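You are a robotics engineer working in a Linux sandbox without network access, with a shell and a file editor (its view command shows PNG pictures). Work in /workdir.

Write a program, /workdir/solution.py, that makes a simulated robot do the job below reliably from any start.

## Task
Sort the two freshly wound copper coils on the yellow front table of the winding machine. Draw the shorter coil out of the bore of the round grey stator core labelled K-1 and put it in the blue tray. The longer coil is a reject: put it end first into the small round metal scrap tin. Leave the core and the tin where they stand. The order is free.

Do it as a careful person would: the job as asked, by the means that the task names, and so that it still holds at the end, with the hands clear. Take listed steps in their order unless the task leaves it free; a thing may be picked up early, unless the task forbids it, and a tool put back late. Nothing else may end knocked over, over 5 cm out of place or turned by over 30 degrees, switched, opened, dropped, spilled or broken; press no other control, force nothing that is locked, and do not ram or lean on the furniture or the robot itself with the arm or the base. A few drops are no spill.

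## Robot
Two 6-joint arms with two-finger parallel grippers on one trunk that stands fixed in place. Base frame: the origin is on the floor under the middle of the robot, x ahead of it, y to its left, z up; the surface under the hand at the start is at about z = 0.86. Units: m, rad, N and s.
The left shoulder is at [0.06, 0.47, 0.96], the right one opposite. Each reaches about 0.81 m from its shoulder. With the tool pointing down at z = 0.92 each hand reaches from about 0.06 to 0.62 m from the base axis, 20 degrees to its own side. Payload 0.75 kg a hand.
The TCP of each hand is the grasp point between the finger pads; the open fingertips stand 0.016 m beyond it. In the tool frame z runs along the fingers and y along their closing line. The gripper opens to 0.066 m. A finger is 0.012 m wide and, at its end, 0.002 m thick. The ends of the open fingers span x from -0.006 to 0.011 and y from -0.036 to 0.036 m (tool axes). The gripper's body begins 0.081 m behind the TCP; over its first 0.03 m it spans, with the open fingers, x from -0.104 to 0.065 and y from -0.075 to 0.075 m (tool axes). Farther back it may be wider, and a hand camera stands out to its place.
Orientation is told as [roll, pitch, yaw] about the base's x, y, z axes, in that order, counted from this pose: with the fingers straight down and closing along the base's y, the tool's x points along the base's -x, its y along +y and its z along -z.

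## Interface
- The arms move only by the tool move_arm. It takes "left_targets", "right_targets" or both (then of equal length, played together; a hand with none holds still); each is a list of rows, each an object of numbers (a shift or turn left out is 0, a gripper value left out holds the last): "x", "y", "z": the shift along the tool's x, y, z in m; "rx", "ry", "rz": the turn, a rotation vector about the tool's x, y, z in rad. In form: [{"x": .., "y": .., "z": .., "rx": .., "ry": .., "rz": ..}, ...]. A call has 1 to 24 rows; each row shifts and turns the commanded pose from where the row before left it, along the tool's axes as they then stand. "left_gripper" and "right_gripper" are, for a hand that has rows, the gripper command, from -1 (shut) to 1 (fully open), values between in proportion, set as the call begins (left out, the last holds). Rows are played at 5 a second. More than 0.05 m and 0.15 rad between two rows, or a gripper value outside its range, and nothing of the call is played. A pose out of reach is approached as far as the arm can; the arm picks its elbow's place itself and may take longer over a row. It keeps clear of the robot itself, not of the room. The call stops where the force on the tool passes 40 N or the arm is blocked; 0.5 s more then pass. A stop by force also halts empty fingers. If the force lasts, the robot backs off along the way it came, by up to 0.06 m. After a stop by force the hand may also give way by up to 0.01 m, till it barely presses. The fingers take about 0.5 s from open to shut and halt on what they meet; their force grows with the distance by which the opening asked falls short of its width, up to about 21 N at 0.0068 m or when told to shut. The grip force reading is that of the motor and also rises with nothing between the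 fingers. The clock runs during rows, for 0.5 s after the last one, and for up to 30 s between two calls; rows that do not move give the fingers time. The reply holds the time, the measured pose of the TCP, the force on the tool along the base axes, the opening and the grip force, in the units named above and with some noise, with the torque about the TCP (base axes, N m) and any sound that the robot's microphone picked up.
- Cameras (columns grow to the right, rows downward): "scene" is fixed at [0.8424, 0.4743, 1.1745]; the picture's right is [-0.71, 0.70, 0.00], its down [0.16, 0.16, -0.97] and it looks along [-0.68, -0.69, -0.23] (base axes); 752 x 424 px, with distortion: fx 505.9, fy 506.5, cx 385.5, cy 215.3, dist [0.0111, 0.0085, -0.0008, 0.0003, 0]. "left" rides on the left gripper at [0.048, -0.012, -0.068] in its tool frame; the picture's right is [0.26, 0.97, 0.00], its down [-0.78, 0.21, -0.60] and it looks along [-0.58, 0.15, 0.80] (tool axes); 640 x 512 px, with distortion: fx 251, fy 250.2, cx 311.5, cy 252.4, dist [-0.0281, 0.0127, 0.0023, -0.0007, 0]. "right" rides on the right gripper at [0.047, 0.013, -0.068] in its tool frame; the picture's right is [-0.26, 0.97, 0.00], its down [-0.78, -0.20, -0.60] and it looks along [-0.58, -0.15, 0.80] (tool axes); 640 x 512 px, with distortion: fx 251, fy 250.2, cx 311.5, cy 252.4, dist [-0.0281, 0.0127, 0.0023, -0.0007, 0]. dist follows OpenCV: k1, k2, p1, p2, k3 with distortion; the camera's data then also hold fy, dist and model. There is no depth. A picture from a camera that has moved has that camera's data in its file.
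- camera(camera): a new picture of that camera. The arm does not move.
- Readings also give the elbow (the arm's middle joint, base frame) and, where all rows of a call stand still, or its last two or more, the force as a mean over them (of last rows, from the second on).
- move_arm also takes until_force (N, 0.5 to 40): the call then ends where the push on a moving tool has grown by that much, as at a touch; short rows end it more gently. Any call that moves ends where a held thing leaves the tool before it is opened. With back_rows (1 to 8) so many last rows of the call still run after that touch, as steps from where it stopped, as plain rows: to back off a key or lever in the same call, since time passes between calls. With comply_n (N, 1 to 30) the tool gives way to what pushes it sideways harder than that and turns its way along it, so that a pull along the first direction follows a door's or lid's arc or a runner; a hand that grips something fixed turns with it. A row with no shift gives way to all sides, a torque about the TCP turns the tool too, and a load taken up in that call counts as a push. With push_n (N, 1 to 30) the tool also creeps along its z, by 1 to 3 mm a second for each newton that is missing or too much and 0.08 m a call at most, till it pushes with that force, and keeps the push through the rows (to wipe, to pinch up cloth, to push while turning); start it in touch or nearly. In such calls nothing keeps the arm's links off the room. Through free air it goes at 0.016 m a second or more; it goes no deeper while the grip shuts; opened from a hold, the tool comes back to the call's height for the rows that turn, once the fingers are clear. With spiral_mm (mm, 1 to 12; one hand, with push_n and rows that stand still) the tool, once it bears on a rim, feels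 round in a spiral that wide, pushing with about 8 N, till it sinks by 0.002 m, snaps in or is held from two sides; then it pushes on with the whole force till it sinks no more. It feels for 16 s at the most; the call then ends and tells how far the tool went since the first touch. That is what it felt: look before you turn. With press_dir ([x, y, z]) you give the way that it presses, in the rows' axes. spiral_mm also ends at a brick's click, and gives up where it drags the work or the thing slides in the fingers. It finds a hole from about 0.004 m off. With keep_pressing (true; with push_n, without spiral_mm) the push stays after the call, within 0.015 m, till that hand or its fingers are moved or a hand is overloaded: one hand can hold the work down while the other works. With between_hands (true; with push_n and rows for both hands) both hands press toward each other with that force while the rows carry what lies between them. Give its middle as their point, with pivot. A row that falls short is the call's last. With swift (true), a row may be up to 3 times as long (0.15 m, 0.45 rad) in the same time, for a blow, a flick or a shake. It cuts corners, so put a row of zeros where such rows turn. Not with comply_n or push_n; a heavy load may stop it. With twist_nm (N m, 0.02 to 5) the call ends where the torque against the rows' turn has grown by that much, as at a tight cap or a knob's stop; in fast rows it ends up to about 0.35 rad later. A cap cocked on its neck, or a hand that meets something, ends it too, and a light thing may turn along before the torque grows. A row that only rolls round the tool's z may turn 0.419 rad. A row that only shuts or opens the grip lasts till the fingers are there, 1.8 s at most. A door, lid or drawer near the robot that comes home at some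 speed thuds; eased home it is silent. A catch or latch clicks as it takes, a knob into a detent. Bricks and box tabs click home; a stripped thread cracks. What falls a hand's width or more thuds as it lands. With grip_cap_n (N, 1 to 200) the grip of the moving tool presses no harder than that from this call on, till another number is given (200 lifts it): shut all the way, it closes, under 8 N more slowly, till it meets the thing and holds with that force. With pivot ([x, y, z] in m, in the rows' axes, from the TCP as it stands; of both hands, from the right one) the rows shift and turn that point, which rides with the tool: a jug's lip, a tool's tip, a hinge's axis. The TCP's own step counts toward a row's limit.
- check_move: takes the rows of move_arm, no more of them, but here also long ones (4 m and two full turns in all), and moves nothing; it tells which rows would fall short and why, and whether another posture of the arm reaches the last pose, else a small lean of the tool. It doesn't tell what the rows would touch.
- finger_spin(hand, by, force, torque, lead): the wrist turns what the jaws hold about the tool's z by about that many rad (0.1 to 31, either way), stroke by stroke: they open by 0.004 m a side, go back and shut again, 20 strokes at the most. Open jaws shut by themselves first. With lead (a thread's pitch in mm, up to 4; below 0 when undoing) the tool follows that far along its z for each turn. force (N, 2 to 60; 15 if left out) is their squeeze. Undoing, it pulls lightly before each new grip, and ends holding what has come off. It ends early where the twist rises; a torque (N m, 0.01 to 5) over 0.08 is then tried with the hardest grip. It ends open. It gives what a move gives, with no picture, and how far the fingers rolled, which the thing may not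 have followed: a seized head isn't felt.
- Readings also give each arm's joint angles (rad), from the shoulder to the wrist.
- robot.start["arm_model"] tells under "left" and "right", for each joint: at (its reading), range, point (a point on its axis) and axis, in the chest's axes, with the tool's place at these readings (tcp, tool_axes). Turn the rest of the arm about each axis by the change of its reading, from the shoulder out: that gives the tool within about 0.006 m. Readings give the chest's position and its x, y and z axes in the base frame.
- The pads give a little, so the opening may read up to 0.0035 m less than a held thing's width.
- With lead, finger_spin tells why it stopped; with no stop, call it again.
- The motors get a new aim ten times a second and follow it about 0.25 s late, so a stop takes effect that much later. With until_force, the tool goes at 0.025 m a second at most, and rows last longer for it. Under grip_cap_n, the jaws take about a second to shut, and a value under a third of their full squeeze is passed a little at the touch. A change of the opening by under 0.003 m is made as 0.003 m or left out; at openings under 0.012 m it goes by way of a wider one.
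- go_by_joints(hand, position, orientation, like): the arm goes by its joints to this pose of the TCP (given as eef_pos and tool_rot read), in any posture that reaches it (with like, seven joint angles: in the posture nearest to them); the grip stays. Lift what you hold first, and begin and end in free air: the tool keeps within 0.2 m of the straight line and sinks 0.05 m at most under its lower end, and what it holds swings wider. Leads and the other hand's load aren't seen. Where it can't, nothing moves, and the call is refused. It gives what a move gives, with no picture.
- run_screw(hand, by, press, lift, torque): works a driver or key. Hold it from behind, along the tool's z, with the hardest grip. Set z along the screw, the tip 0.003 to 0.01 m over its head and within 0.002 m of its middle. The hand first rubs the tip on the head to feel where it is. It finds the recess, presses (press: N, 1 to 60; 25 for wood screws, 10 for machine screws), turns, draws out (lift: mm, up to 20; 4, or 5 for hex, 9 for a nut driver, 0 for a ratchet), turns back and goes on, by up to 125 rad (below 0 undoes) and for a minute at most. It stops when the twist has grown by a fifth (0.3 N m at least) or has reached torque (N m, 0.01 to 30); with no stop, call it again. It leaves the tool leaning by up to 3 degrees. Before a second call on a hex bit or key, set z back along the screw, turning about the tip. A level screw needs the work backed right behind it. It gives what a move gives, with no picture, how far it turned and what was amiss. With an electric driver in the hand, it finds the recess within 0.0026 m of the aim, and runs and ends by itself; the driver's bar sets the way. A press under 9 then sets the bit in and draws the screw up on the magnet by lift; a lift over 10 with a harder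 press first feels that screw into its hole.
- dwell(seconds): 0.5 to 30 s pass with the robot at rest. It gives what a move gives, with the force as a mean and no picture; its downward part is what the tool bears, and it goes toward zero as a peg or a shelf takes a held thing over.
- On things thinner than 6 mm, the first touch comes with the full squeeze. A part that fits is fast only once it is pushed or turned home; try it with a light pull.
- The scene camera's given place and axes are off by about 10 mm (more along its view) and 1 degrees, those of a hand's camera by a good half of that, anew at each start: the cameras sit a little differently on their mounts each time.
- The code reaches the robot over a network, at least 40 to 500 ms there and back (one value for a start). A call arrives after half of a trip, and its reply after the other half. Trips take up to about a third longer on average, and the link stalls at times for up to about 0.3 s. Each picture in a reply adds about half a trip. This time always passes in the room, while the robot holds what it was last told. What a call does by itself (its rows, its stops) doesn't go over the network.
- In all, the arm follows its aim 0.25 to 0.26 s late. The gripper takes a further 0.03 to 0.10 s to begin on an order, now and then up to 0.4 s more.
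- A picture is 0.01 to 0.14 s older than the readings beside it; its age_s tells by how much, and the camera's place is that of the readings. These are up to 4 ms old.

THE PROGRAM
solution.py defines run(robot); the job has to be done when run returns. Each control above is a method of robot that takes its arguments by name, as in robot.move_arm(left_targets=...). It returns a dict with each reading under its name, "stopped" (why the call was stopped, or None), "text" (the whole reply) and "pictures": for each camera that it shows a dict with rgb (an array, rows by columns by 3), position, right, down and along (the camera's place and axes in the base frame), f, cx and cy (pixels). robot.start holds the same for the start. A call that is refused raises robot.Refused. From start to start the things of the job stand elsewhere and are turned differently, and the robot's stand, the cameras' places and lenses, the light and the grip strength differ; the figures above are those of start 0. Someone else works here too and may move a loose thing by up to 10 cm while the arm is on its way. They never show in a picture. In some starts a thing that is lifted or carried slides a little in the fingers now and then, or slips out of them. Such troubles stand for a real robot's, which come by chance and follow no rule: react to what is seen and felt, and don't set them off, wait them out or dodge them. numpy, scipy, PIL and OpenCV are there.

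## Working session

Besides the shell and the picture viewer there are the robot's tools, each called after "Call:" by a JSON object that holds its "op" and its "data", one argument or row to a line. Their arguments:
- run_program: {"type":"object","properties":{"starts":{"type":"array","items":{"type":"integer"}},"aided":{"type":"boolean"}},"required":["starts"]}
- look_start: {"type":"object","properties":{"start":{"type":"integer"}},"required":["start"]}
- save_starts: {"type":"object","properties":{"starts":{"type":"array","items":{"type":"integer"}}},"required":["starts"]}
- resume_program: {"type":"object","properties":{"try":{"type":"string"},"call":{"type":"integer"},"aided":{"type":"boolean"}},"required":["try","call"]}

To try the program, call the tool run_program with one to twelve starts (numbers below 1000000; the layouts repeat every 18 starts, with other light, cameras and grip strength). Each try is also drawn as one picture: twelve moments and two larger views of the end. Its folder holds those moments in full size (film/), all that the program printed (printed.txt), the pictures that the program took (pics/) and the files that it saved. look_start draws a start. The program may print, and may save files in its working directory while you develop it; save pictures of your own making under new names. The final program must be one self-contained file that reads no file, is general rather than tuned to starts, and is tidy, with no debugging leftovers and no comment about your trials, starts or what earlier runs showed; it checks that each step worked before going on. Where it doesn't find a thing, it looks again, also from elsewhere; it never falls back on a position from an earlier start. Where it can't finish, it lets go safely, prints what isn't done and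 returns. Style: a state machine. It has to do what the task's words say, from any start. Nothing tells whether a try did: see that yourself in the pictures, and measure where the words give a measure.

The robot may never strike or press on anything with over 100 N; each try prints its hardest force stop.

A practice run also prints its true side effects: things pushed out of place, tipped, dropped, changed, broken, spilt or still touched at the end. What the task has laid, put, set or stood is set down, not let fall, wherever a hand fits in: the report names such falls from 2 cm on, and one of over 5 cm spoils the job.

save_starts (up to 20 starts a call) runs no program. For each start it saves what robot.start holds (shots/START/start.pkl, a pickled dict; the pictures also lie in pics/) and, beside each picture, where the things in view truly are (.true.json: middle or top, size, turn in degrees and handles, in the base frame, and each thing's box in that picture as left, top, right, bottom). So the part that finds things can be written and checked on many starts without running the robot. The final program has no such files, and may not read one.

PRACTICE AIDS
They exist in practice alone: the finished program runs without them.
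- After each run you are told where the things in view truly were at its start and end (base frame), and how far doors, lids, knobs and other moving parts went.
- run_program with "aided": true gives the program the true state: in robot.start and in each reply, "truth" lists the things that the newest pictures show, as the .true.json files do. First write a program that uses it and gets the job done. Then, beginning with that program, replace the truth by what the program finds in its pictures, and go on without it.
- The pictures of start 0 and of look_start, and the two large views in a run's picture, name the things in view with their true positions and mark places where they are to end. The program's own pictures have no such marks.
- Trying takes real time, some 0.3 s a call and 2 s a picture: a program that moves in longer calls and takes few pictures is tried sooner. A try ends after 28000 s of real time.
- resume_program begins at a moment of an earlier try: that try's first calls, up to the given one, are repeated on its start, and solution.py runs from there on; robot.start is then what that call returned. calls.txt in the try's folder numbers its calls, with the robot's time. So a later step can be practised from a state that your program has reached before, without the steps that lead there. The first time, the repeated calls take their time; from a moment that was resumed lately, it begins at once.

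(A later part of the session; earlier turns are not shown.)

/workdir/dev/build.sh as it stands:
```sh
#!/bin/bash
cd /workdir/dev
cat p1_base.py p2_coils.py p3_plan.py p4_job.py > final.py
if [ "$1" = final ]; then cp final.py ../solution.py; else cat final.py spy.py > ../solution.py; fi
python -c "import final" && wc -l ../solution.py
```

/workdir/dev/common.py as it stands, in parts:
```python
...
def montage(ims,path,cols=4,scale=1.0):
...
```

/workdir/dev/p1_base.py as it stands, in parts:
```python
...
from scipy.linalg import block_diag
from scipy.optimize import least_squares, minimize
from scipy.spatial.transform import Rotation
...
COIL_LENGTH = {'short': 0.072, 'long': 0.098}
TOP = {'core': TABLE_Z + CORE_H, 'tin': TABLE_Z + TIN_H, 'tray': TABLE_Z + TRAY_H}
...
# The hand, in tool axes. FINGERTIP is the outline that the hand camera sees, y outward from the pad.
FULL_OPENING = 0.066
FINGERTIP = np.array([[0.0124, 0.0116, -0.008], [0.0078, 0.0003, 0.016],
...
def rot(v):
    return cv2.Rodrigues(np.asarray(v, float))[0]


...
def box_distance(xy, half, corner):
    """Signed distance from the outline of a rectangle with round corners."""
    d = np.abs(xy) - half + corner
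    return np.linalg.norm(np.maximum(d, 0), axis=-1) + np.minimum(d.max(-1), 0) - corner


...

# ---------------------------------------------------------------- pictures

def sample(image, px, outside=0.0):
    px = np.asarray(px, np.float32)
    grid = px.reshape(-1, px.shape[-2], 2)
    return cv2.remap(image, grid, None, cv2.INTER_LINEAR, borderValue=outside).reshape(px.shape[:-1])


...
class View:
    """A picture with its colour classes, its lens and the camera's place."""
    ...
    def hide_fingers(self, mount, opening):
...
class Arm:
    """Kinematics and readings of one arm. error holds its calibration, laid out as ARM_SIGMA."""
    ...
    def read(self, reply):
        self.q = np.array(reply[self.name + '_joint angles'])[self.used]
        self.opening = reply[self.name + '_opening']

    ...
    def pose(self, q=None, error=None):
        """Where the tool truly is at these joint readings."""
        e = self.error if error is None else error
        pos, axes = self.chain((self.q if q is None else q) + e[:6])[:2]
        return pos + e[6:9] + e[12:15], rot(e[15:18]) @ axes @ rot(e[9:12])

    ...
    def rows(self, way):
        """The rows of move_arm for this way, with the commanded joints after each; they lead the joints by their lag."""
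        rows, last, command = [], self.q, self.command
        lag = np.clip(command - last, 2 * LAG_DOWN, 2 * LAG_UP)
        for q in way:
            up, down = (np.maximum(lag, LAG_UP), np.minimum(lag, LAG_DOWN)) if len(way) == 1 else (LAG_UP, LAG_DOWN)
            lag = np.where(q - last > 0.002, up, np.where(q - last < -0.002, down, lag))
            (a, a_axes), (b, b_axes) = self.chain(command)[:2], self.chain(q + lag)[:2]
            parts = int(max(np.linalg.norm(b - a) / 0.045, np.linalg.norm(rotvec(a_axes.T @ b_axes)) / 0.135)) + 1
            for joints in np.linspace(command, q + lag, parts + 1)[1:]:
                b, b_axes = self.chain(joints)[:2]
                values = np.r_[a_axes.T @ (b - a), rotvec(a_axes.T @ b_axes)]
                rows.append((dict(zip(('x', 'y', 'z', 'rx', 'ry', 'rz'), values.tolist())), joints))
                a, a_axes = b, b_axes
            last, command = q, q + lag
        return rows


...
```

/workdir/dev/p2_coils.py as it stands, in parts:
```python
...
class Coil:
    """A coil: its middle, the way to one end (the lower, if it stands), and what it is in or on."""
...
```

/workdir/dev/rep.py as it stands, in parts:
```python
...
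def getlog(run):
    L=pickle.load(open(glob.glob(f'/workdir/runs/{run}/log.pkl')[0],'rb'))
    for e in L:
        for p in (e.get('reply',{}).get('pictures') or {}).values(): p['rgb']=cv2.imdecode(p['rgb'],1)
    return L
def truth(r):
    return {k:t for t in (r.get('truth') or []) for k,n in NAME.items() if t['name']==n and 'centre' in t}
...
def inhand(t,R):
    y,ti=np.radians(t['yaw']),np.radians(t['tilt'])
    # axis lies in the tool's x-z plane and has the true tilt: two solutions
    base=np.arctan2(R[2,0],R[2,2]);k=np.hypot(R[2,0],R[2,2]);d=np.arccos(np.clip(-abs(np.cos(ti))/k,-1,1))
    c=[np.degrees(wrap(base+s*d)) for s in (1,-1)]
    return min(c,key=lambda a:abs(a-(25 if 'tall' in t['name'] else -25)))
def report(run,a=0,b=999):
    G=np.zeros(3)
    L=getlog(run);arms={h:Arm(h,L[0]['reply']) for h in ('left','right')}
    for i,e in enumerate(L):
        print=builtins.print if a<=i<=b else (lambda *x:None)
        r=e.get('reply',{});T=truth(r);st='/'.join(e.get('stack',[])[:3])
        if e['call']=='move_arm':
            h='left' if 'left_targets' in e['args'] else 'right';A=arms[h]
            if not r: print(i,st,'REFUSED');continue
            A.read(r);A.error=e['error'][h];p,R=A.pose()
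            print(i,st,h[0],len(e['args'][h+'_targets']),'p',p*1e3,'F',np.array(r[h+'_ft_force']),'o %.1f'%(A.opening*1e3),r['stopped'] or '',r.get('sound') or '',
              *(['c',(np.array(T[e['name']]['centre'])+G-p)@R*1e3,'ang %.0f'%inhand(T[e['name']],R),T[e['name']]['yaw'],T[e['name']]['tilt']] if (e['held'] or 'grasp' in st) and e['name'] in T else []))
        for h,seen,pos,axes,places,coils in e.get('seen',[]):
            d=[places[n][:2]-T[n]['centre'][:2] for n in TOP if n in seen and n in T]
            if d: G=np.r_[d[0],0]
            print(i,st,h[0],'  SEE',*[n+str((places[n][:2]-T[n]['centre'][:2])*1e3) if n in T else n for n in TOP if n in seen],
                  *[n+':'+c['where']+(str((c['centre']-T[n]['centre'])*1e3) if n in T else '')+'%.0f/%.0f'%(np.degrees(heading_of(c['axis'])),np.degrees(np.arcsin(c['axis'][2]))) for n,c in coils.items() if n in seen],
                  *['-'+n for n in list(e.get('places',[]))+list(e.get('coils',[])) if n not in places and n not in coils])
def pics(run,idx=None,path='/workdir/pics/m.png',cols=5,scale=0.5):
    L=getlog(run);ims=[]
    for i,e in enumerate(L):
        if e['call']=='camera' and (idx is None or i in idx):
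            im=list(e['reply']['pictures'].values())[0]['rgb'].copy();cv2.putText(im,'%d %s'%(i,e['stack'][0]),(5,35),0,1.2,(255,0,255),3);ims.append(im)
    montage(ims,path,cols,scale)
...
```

```bash
cd /workdir/dev; cat >> p2_coils.py <<'EOF'


def copper_map(view):
    """At half size: 1 within copper patches, -1 where something else shows, nearly 0 behind the fingers."""
    mask = cv2.morphologyEx(view.copper.astype(np.uint8), cv2.MORPH_OPEN, np.ones((2, 2)))
    mask = cv2.morphologyEx(mask, cv2.MORPH_CLOSE, cv2.getStructuringElement(cv2.MORPH_ELLIPSE, (9, 9)))
    cv2.drawContours(mask, cv2.findContours(mask, cv2.RETR_EXTERNAL, cv2.CHAIN_APPROX_SIMPLE)[0], -1, 1, -1)
    return np.where(mask, 1, -0.1 - 0.9 * view.clear).astype(np.float32)[::2, ::2]


class Load:
    """The held coil, in tool axes. Its shape is carved from a first picture and then followed as it slides or turns."""

    def __init__(self, coil, view, mount):
        self.coil, self.mount = coil, mount
        half = COIL_LENGTH[coil.name] / 2 - (0.008 if coil.name == 'short' else 0)
        g = np.linspace(-0.019, 0.019, 20)
        block = np.stack(np.meshgrid(g * 0.9, g, np.linspace(-half, half, 50)), -1).reshape(-1, 3)
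        block = block[box_distance(block[:, :2], np.array([0.0175, 0.0195]), 0.011) < 0]
        kept = block[sample(copper_map(view), self.pixels(view, block, self.state())) > 0]
        block = kept if len(kept) > 0.5 * len(block) else block
        self.shape = block[ConvexHull(block).vertices]

    def state(self):
        """The coil's turn about the closing line, and the pads' place across and along it."""
        angle = np.arctan2(self.coil.axis[0], self.coil.axis[2])
        return np.r_[angle, ((PAD - self.coil.centre) @ rot([0, angle, 0]))[::2]]

    def pixels(self, view, points, state):
        points = PAD + (points - [state[1], 0, state[2]]) @ rot([0, state[0], 0]).T
        return view.pixels((points - self.mount[0]) @ self.mount[1]) / 2

    def follow(self, view):
        """Fit the shape to a new picture. Returns how well the two agree, at most 1."""
        copper, start = copper_map(view), self.state()
        sums = np.pad(copper.cumsum(1), ((0, 0), (1, 0)))

        def cover(state):
            hull = cv2.convexHull(np.round(16 * self.pixels(view, self.shape, state)).astype(np.int32))
            mask = cv2.fillConvexPoly(np.zeros(copper.shape, np.uint8), hull, 1, shift=4)
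            return cv2.mean(copper, mask)[0], cv2.countNonZero(mask)

        def score(state):
            agreement, area = cover(state)
            return agreement * area - 300 * np.linalg.norm((state - start) * [0.5, 40, 40])

        def grid(middle, steps, counts):
            offsets = np.stack(np.meshgrid(*(np.arange(-n, n + 1) for n in counts)), -1).reshape(-1, 3)
            return middle + offsets * steps

        steps = np.array([0.14, 0.005, 0.005])
        states = sorted(grid(start, steps, (12, 2, 4)), key=score)[-4:] + [start]
        for scale in (0.5, 0.25, 0.12):
            states = [max(grid(state, scale * steps, (2, 1, 1)), key=score) for state in states]
        state = max(states, key=score)
        turn = rot([0, state[0], 0])
        self.coil = replace(self.coil, centre=PAD - turn @ [state[1], 0, state[2]], axis=turn[:, 2])
        return cover(state)
EOF
sed -i 's/^from scipy.optimize import least_squares, minimize/from scipy.optimize import least_squares\nfrom scipy.spatial import ConvexHull/; s/^FULL_OPENING = 0.066/FULL_OPENING = 0.066\nPAD = np.array([0.002, 0.0, 0.008])/' p1_base.py
./build.sh
cat > t_load.py <<'EOF'
from rep import *
import time
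ims=[]
for run in sys.argv[1:]:
    L=getlog(run);load_=None
    for i,e in enumerate(L):
        if e['call']=='move_arm' and 'reply' in e: last=e['reply']
        if e['call']!='camera': continue
        if not e['held']: load_=None;continue
        h=e['args']['camera'];v=View(e['reply']['pictures'][h]);v.hide_fingers(e['mount'][h],last[h+'_opening'])
        t=time.time()
        if load_ is None: load_=Load(Coil(**e['held']),v,e['mount'][h]);new=True
        else: new=False
        f=load_.follow(v);t=time.time()-t;c=load_.coil
        T=truth(e['reply']);A=Arm(h,L[0]['reply']);A.read(last);A.error=e['error'][h];p,R=A.pose()
        d=[e['places'][n][:2]-T[n]['centre'][:2] for n in TOP if n in T and n in e['places']];G=np.r_[d[0],0] if d else np.zeros(3)
        print(run[4:],i,e['stack'][0],c.name,'%.1fs n%d fit %.2f %d'%(t,len(load_.shape),*f),'ang %.0f'%np.degrees(load_.state()[0]),c.centre*1e3,*(['| true',(np.array(T[c.name]['centre'])+G-p)@R*1e3,'%.0f'%inhand(T[c.name],R)] if c.name in T else []))
        im=e['reply']['pictures'][h]['rgb'].copy();im[cv2.resize(copper_map(v),None,fx=2,fy=2)>0]//=2;
        cv2.polylines(im,[cv2.convexHull((2*load_.pixels(v,load_.shape,load_.state())).astype(np.int32))],True,(0,255,0),1)
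        im=im[:400,170:470].copy();cv2.putText(im,'%s %d'%(run[9:],i),(5,25),0,0.8,(255,0,255),2);ims.append(im)
montage(ims[:30],'/workdir/pics/m.png',10,0.6)
EOF
python t_load.py 005_start1 006_start3 006_start0 006_start2
```

```text
1130 ../solution.py
start1 13 grasp short 0.3s n42 fit 0.88 3257 ang -4 [ 0.2  0.  27.4] | true [-5.   0.9 24.9] -25
start1 15 lift short 0.3s n42 fit 0.90 2696 ang -15 [-5.5  0.  29.4] | true [-5.5  0.2 24.9] -25
start1 18 carry short 0.3s n42 fit 0.87 2660 ang -16 [-5.9  0.  29.3] | true [ 0.6  0.7 22.5] -26
start1 22 carry short 0.3s n42 fit 0.87 2581 ang -21 [-7.4  0.  29.3] | true [-176.1   77.6  231.8] -26
start1 24 set_down short 0.3s n42 fit -0.11 2581 ang -21 [-7.4  0.  29.3] | true [-178.8   77.4  231.6] -26
start1 40 grasp long 0.3s n76 fit 0.85 7034 ang 60 [ 8.6  0.  11.7] | true [11.2  1.2 12.2] 60
start1 42 lift long 0.3s n76 fit 0.79 3428 ang -2 [-5.8  0.  36. ] | true [-4.5  0.3 28.7] 9
start1 45 carry long 0.3s n76 fit 0.87 3529 ang 4 [-3.5  0.  37.3] | true [-5.2  1.8 31.2] 14
start1 49 carry long 0.3s n76 fit 0.86 3529 ang 4 [-3.5  0.  37.3] | true [-5.6  1.8 27.9] 14
start1 54 set_down long 0.3s n76 fit 0.64 2010 ang -47 [-30.6   0.   28.9] | true [-18.2   1.7  16.2] -29
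start3 13 grasp short 0.3s n36 fit 0.91 2991 ang -5 [-0.4  0.  28.7] | true [-6.1  0.1 26. ] -26
start3 15 lift short 0.3s n36 fit 0.89 2519 ang -16 [-6.2  0.  29.9] | true [-6.3 -0.8 26.2] -26
start3 18 carry short 0.3s n36 fit 0.90 2430 ang -18 [-6.6  0.  30.4] | true [-3.6 -1.1 24.5] -26
start3 22 carry short 0.3s n36 fit 0.88 2430 ang -18 [-6.6  0.  30.4] | true [-3.7 -0.2 26.1] -27
start3 24 set_down short 0.3s n36 fit 0.12 2460 ang -45 [-16.8   0.   26.7] | true [-4.4  0.1 25.5] -28
start3 41 grasp long 0.3s n69 fit 0.86 6298 ang 61 [ 7.2  0.  13.2] | true [ 9.7 -0.4 11.9] 60
start3 55 grasp long 0.3s n77 fit 0.86 6883 ang 60 [ 7.4  0.  10.4] | true [ 9.6  0.3 10.3] 60
start3 57 lift long 0.3s n77 fit 0.83 6015 ang 59 [ 4.5  0.  15.4] | true [ 7.4 -0.7 12.8] 54
start3 60 carry long 0.3s n77 fit 0.87 5776 ang 61 [ 0.   0.  14.8] | true [ 9.3 -1.2 13. ] 54
start3 63 carry long 0.3s n77 fit 0.85 6164 ang 57 [ 5.4  0.  14.7] | true [ 9.5 -1.  13.9] 53
start3 65 set_down long 0.3s n77 fit 0.61 3316 ang -22 [-5.6  0.  26.8] | true [11.6 -1.9 13.5] 52
start0 18 grasp short 0.3s n41 fit 0.91 2536 ang -10 [-0.4  0.  30.3] | true [-4.3 -0.8 27.9] -26
start0 20 lift short 0.3s n41 fit 0.89 2220 ang -23 [-5.7  0.  29.8] | true [-2.4 -1.9 27.2] -26
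start0 23 carry short 0.3s n41 fit 0.86 2220 ang -23 [-5.7  0.  29.8] | true [ 2.  -2.2 27.7] -26
start0 26 carry short 0.3s n41 fit 0.82 2195 ang -26 [-7.1  0.  29.9] | true [-4.4 -2.  29.2] -27
start0 29 set_down short 0.3s n41 fit 0.64 2098 ang -25 [-8.   0.  31.5] | true [-6.7 -2.1 28.1] -32
start0 51 grasp long 0.3s n76 fit 0.89 6041 ang 60 [ 5.8  0.  13. ] | true [5.5 0.6 9.2] 60
start0 53 lift long 0.3s n76 fit 0.87 6017 ang 59 [ 5.7  0.  13. ] | true [6.1 0.9 9.8] 60
start0 56 carry long 0.3s n76 fit 0.84 6017 ang 59 [ 5.7  0.  13. ] | true [ 9.5 -0.6  9.8] 40
start0 59 carry long 0.3s n76 fit 0.86 6017 ang 59 [ 5.7  0.  13. ] | true [9.1 0.5 8.6] 41
start0 62 set_down long 0.3s n76 fit 0.77 3902 ang -0 [ 2.   0.  24.4] | true [ 8.1 -1.1  8.5] 40
start2 17 grasp short 0.3s n38 fit 0.94 2569 ang -29 [-8.1  0.  26.6] | true [-5.8 -0.7 25.3] -25
start2 19 lift short 0.3s n38 fit 0.86 2395 ang -19 [-6.5  0.  29.5] | true [-4.2 -1.2 24.4] -26
start2 22 carry short 0.3s n38 fit 0.89 2395 ang -19 [-6.5  0.  29.5] | true [-1.4 -0.3 23.1] -26
start2 27 carry short 0.3s n38 fit 0.85 2395 ang -19 [-6.5  0.  29.5] | true [-3.5 -0.5 24. ] -26
start2 30 set_down short 0.3s n38 fit -0.10 2197 ang -17 [-7.1  0.  33.9] | true [-4.7 -1.3 24.6] -33
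start2 50 grasp long 0.3s n57 fit 0.66 19436 ang 156 [  6.9   0.  -22.6] | true [11.9  2.3 14. ] 60
start2 52 lift long 0.3s n57 fit 0.61 5699 ang 46 [ 7.8  0.  22.6] | true [12.   2.2 13.7] 60
start2 55 carry long 0.3s n57 fit 0.66 5381 ang 70 [ 3.2  0.  24.6] | true [ 9.  -1.7 14.7] 40
start2 58 carry long 0.3s n57 fit 0.71 5373 ang 72 [ 2.6  0.  24.2] | true [ 9.4  0.6 12.9] 40
start2 60 set_down long 0.3s n57 fit 0.50 3606 ang -16 [-7.   0.  31.3] | true [ 8.7 -0.5 13.1] 40
```

View /workdir/pics/m.png

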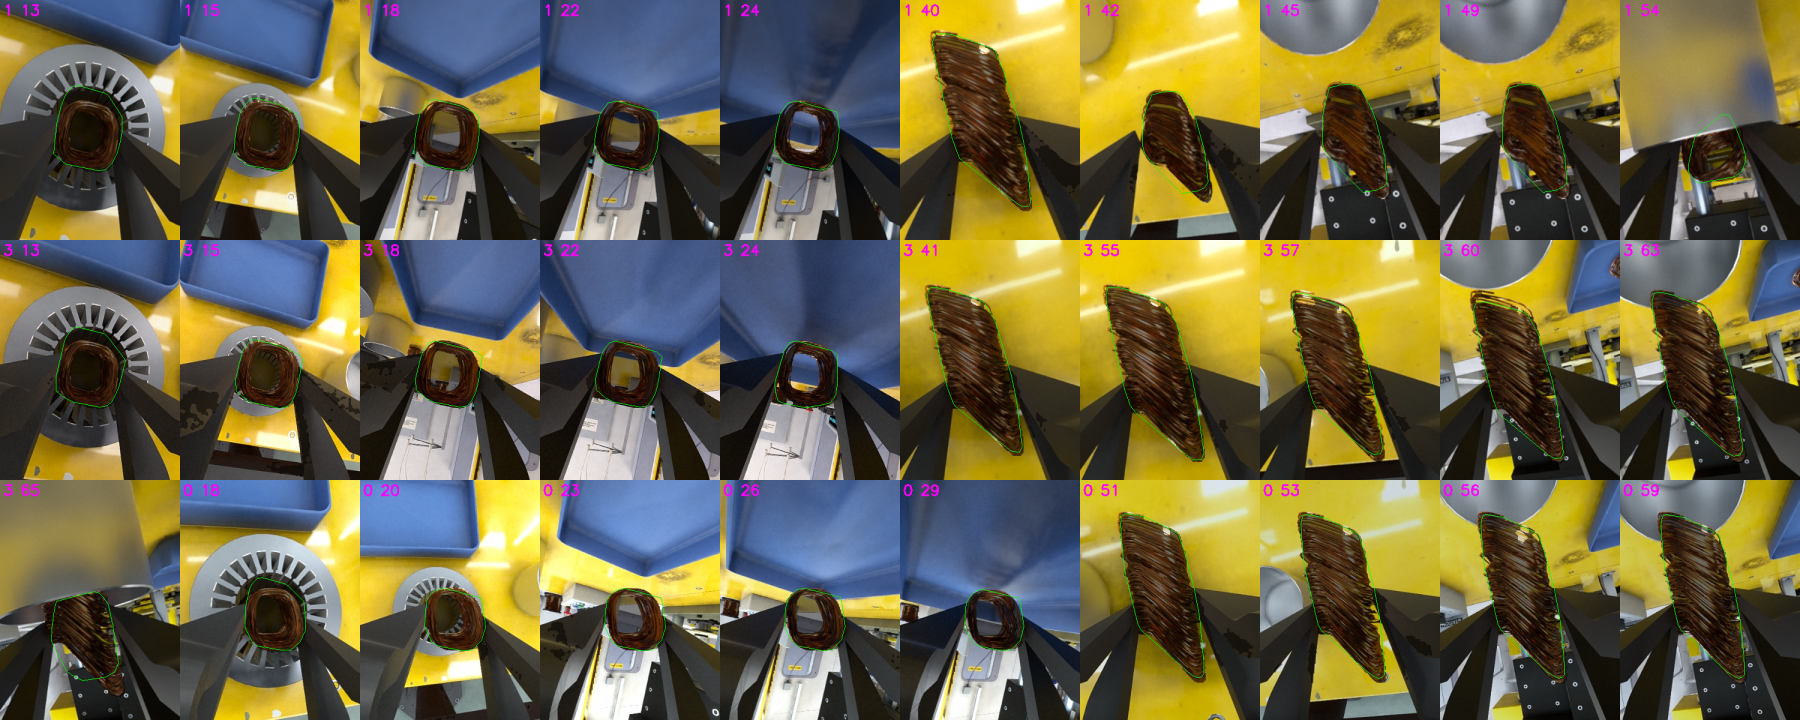

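```bash
cd /workdir/dev; cat > t_mask.py <<'EOF'
from rep import *
ims=[]
for a in sys.argv[1:]:
    run,idx=a.split(':');L=getlog(run)
    for i in map(int,idx.split(',')):
        e=L[i];h=e['args']['camera'];p=e['reply']['pictures'][h];v=View(p)
        im=p['rgb'].copy();m=im.copy();m[v.copper>0]=(255,0,255)
        cv2.putText(im,'%s %d'%(run[4:],i),(5,35),0,1.2,(255,0,255),3);ims+= [im,m]
montage(ims,'/workdir/pics/m.png',6,0.45)
EOF
python t_mask.py 006_start2:17,30,50,52,58,66 006_start3:13,15,24
```

```text
(no output)
```

View /workdir/pics/m.png

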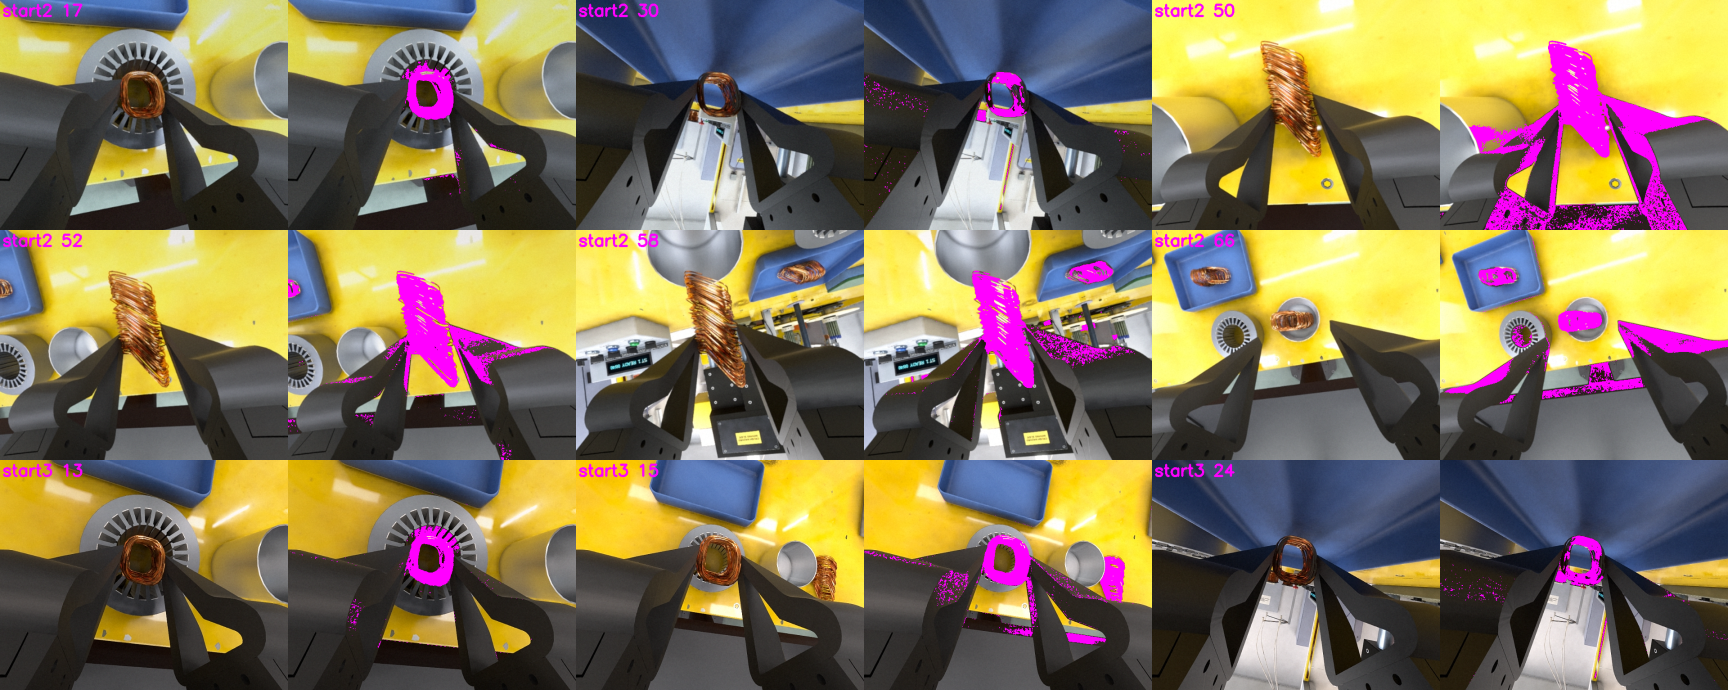

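```bash
cd /workdir/dev; cat > t_feat.py <<'EOF'
from rep import *
def feats(p):
    rgb=cv2.GaussianBlur(np.asarray(p['rgb'],np.float32)/255,(0,0),0.7)
    hue,sat,val=cv2.split(cv2.cvtColor(rgb,cv2.COLOR_RGB2HSV))
    r,g,b=cv2.split(rgb)
    ridge=np.maximum(cv2.morphologyEx(r,cv2.MORPH_TOPHAT,np.ones((7,7))),cv2.morphologyEx(r,cv2.MORPH_BLACKHAT,np.ones((7,7))))
    return hue,sat,val,r-g,cv2.GaussianBlur(ridge,(0,0),2)
def st(F,m,t): print(t,int(m.sum()),*['%s %s'%(n,np.percentile(f[m],[5,50,95])*(1 if n=='h' else 100)) for n,f in zip(['h','s','v','r-g','tex'],F)])
np.set_printoptions(precision=0)
def box(x0,y0,x1,y1):
    m=np.zeros((512,640),bool);m[y0:y1,x0:x1]=1;return m
for run,i,pos,neg in [('006_start2',50,box(255,130,315,220),box(375,225,520,280)),('006_start2',58,box(260,130,320,220),box(400,240,600,290)),('006_start2',66,box(275,190,340,220),box(165,215,200,250)),('006_start2',30,box(270,170,360,260),box(0,180,140,240)),('006_start3',13,box(285,200,360,260),box(290,145,360,165)),('006_start3',15,box(280,180,360,250),box(150,210,230,290)),('005_start1',49,box(285,160,340,240),box(0,0,640,120)),('006_start0',59,box(270,130,320,220),box(0,300,640,500)),('006_start0',40,box(0,0,640,230),box(0,330,640,500))]:
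    e=getlog(run)[i];p=e['reply']['pictures'][e['args']['camera']];F=feats(p);v=View(p)
    print(run,i,'table hue',np.median(F[0][(F[0]>38)&(F[0]<68)&(F[1]>.55)&(F[2]>.4)]))
    st(F,pos&(v.copper>0),' +')
    if (neg&(v.copper>0)).any(): st(F,neg&(v.copper>0),' -')
EOF
python t_feat.py
```

```text
006_start2 50 table hue 56.126934
 + 4689 h [23. 28. 36.] s [40. 68. 92.] v [51. 81. 97.] r-g [17. 27. 36.] tex [ 4. 10. 21.]
 - 5090 h [38. 41. 43.] s [37. 41. 54.] v [29. 32. 49.] r-g [4. 4. 8.] tex [0. 1. 6.]
006_start2 58 table hue 52.497204
 + 4202 h [23. 29. 38.] s [38. 68. 87.] v [42. 68. 94.] r-g [15. 22. 28.] tex [ 5. 13. 24.]
 - 3265 h [36. 39. 40.] s [35. 43. 49.] v [17. 19. 31.] r-g [2. 3. 5.] tex [0. 1. 5.]
006_start2 66 table hue 56.061745
 + 1856 h [18. 24. 29.] s [39. 64. 78.] v [32. 52. 88.] r-g [13. 19. 29.] tex [ 4.  9. 18.]
 - 366 h [41. 43. 44.] s [35. 49. 75.] v [22. 27. 31.] r-g [3. 4. 5.] tex [1. 3. 6.]
006_start2 30 table hue 52.14451
 + 2991 h [ 8. 20. 29.] s [39. 64. 87.] v [17. 32. 63.] r-g [ 6. 14. 24.] tex [ 3.  9. 17.]
 - 496 h [35. 39. 40.] s [34. 37. 42.] v [15. 17. 18.] r-g [2. 2. 3.] tex [1. 1. 1.]
006_start3 13 table hue 45.67493
 + 2246 h [14. 21. 29.] s [67. 85. 95.] v [16. 28. 53.] r-g [ 9. 16. 26.] tex [ 2.  7. 14.]
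 - 811 h [24. 28. 33.] s [38. 53. 65.] v [15. 17. 19.] r-g [3. 5. 6.] tex [1. 2. 5.]
006_start3 15 table hue 47.676987
 + 3055 h [18. 24. 32.] s [59. 80. 93.] v [34. 48. 77.] r-g [14. 24. 31.] tex [ 4.  9. 19.]
 - 892 h [32. 34. 36.] s [34. 36. 40.] v [21. 24. 27.] r-g [3. 4. 5.] tex [1. 1. 1.]
005_start1 49 table hue 48.401604
 + 4040 h [19. 26. 30.] s [69. 87. 98.] v [29. 43. 65.] r-g [13. 22. 32.] tex [ 4.  7. 16.]
 - 7 h [33. 34. 35.] s [33. 36. 39.] v [43. 55. 63.] r-g [ 6.  8. 10.] tex [0. 0. 0.]
006_start0 59 table hue 53.137787
 + 3628 h [21. 28. 38.] s [40. 66. 88.] v [29. 48. 75.] r-g [10. 16. 21.] tex [ 9. 17. 30.]
 - 1441 h [17. 26. 32.] s [40. 68. 88.] v [22. 43. 63.] r-g [ 6. 17. 24.] tex [ 5. 14. 24.]
006_start0 40 table hue 53.035423
 + 1088 h [13. 29. 41.] s [35. 43. 74.] v [19. 24. 62.] r-g [ 2.  9. 17.] tex [ 0.  9. 25.]
 - 82 h [35. 39. 41.] s [34. 40. 77.] v [16. 17. 18.] r-g [2. 2. 5.] tex [0. 0. 1.]
```

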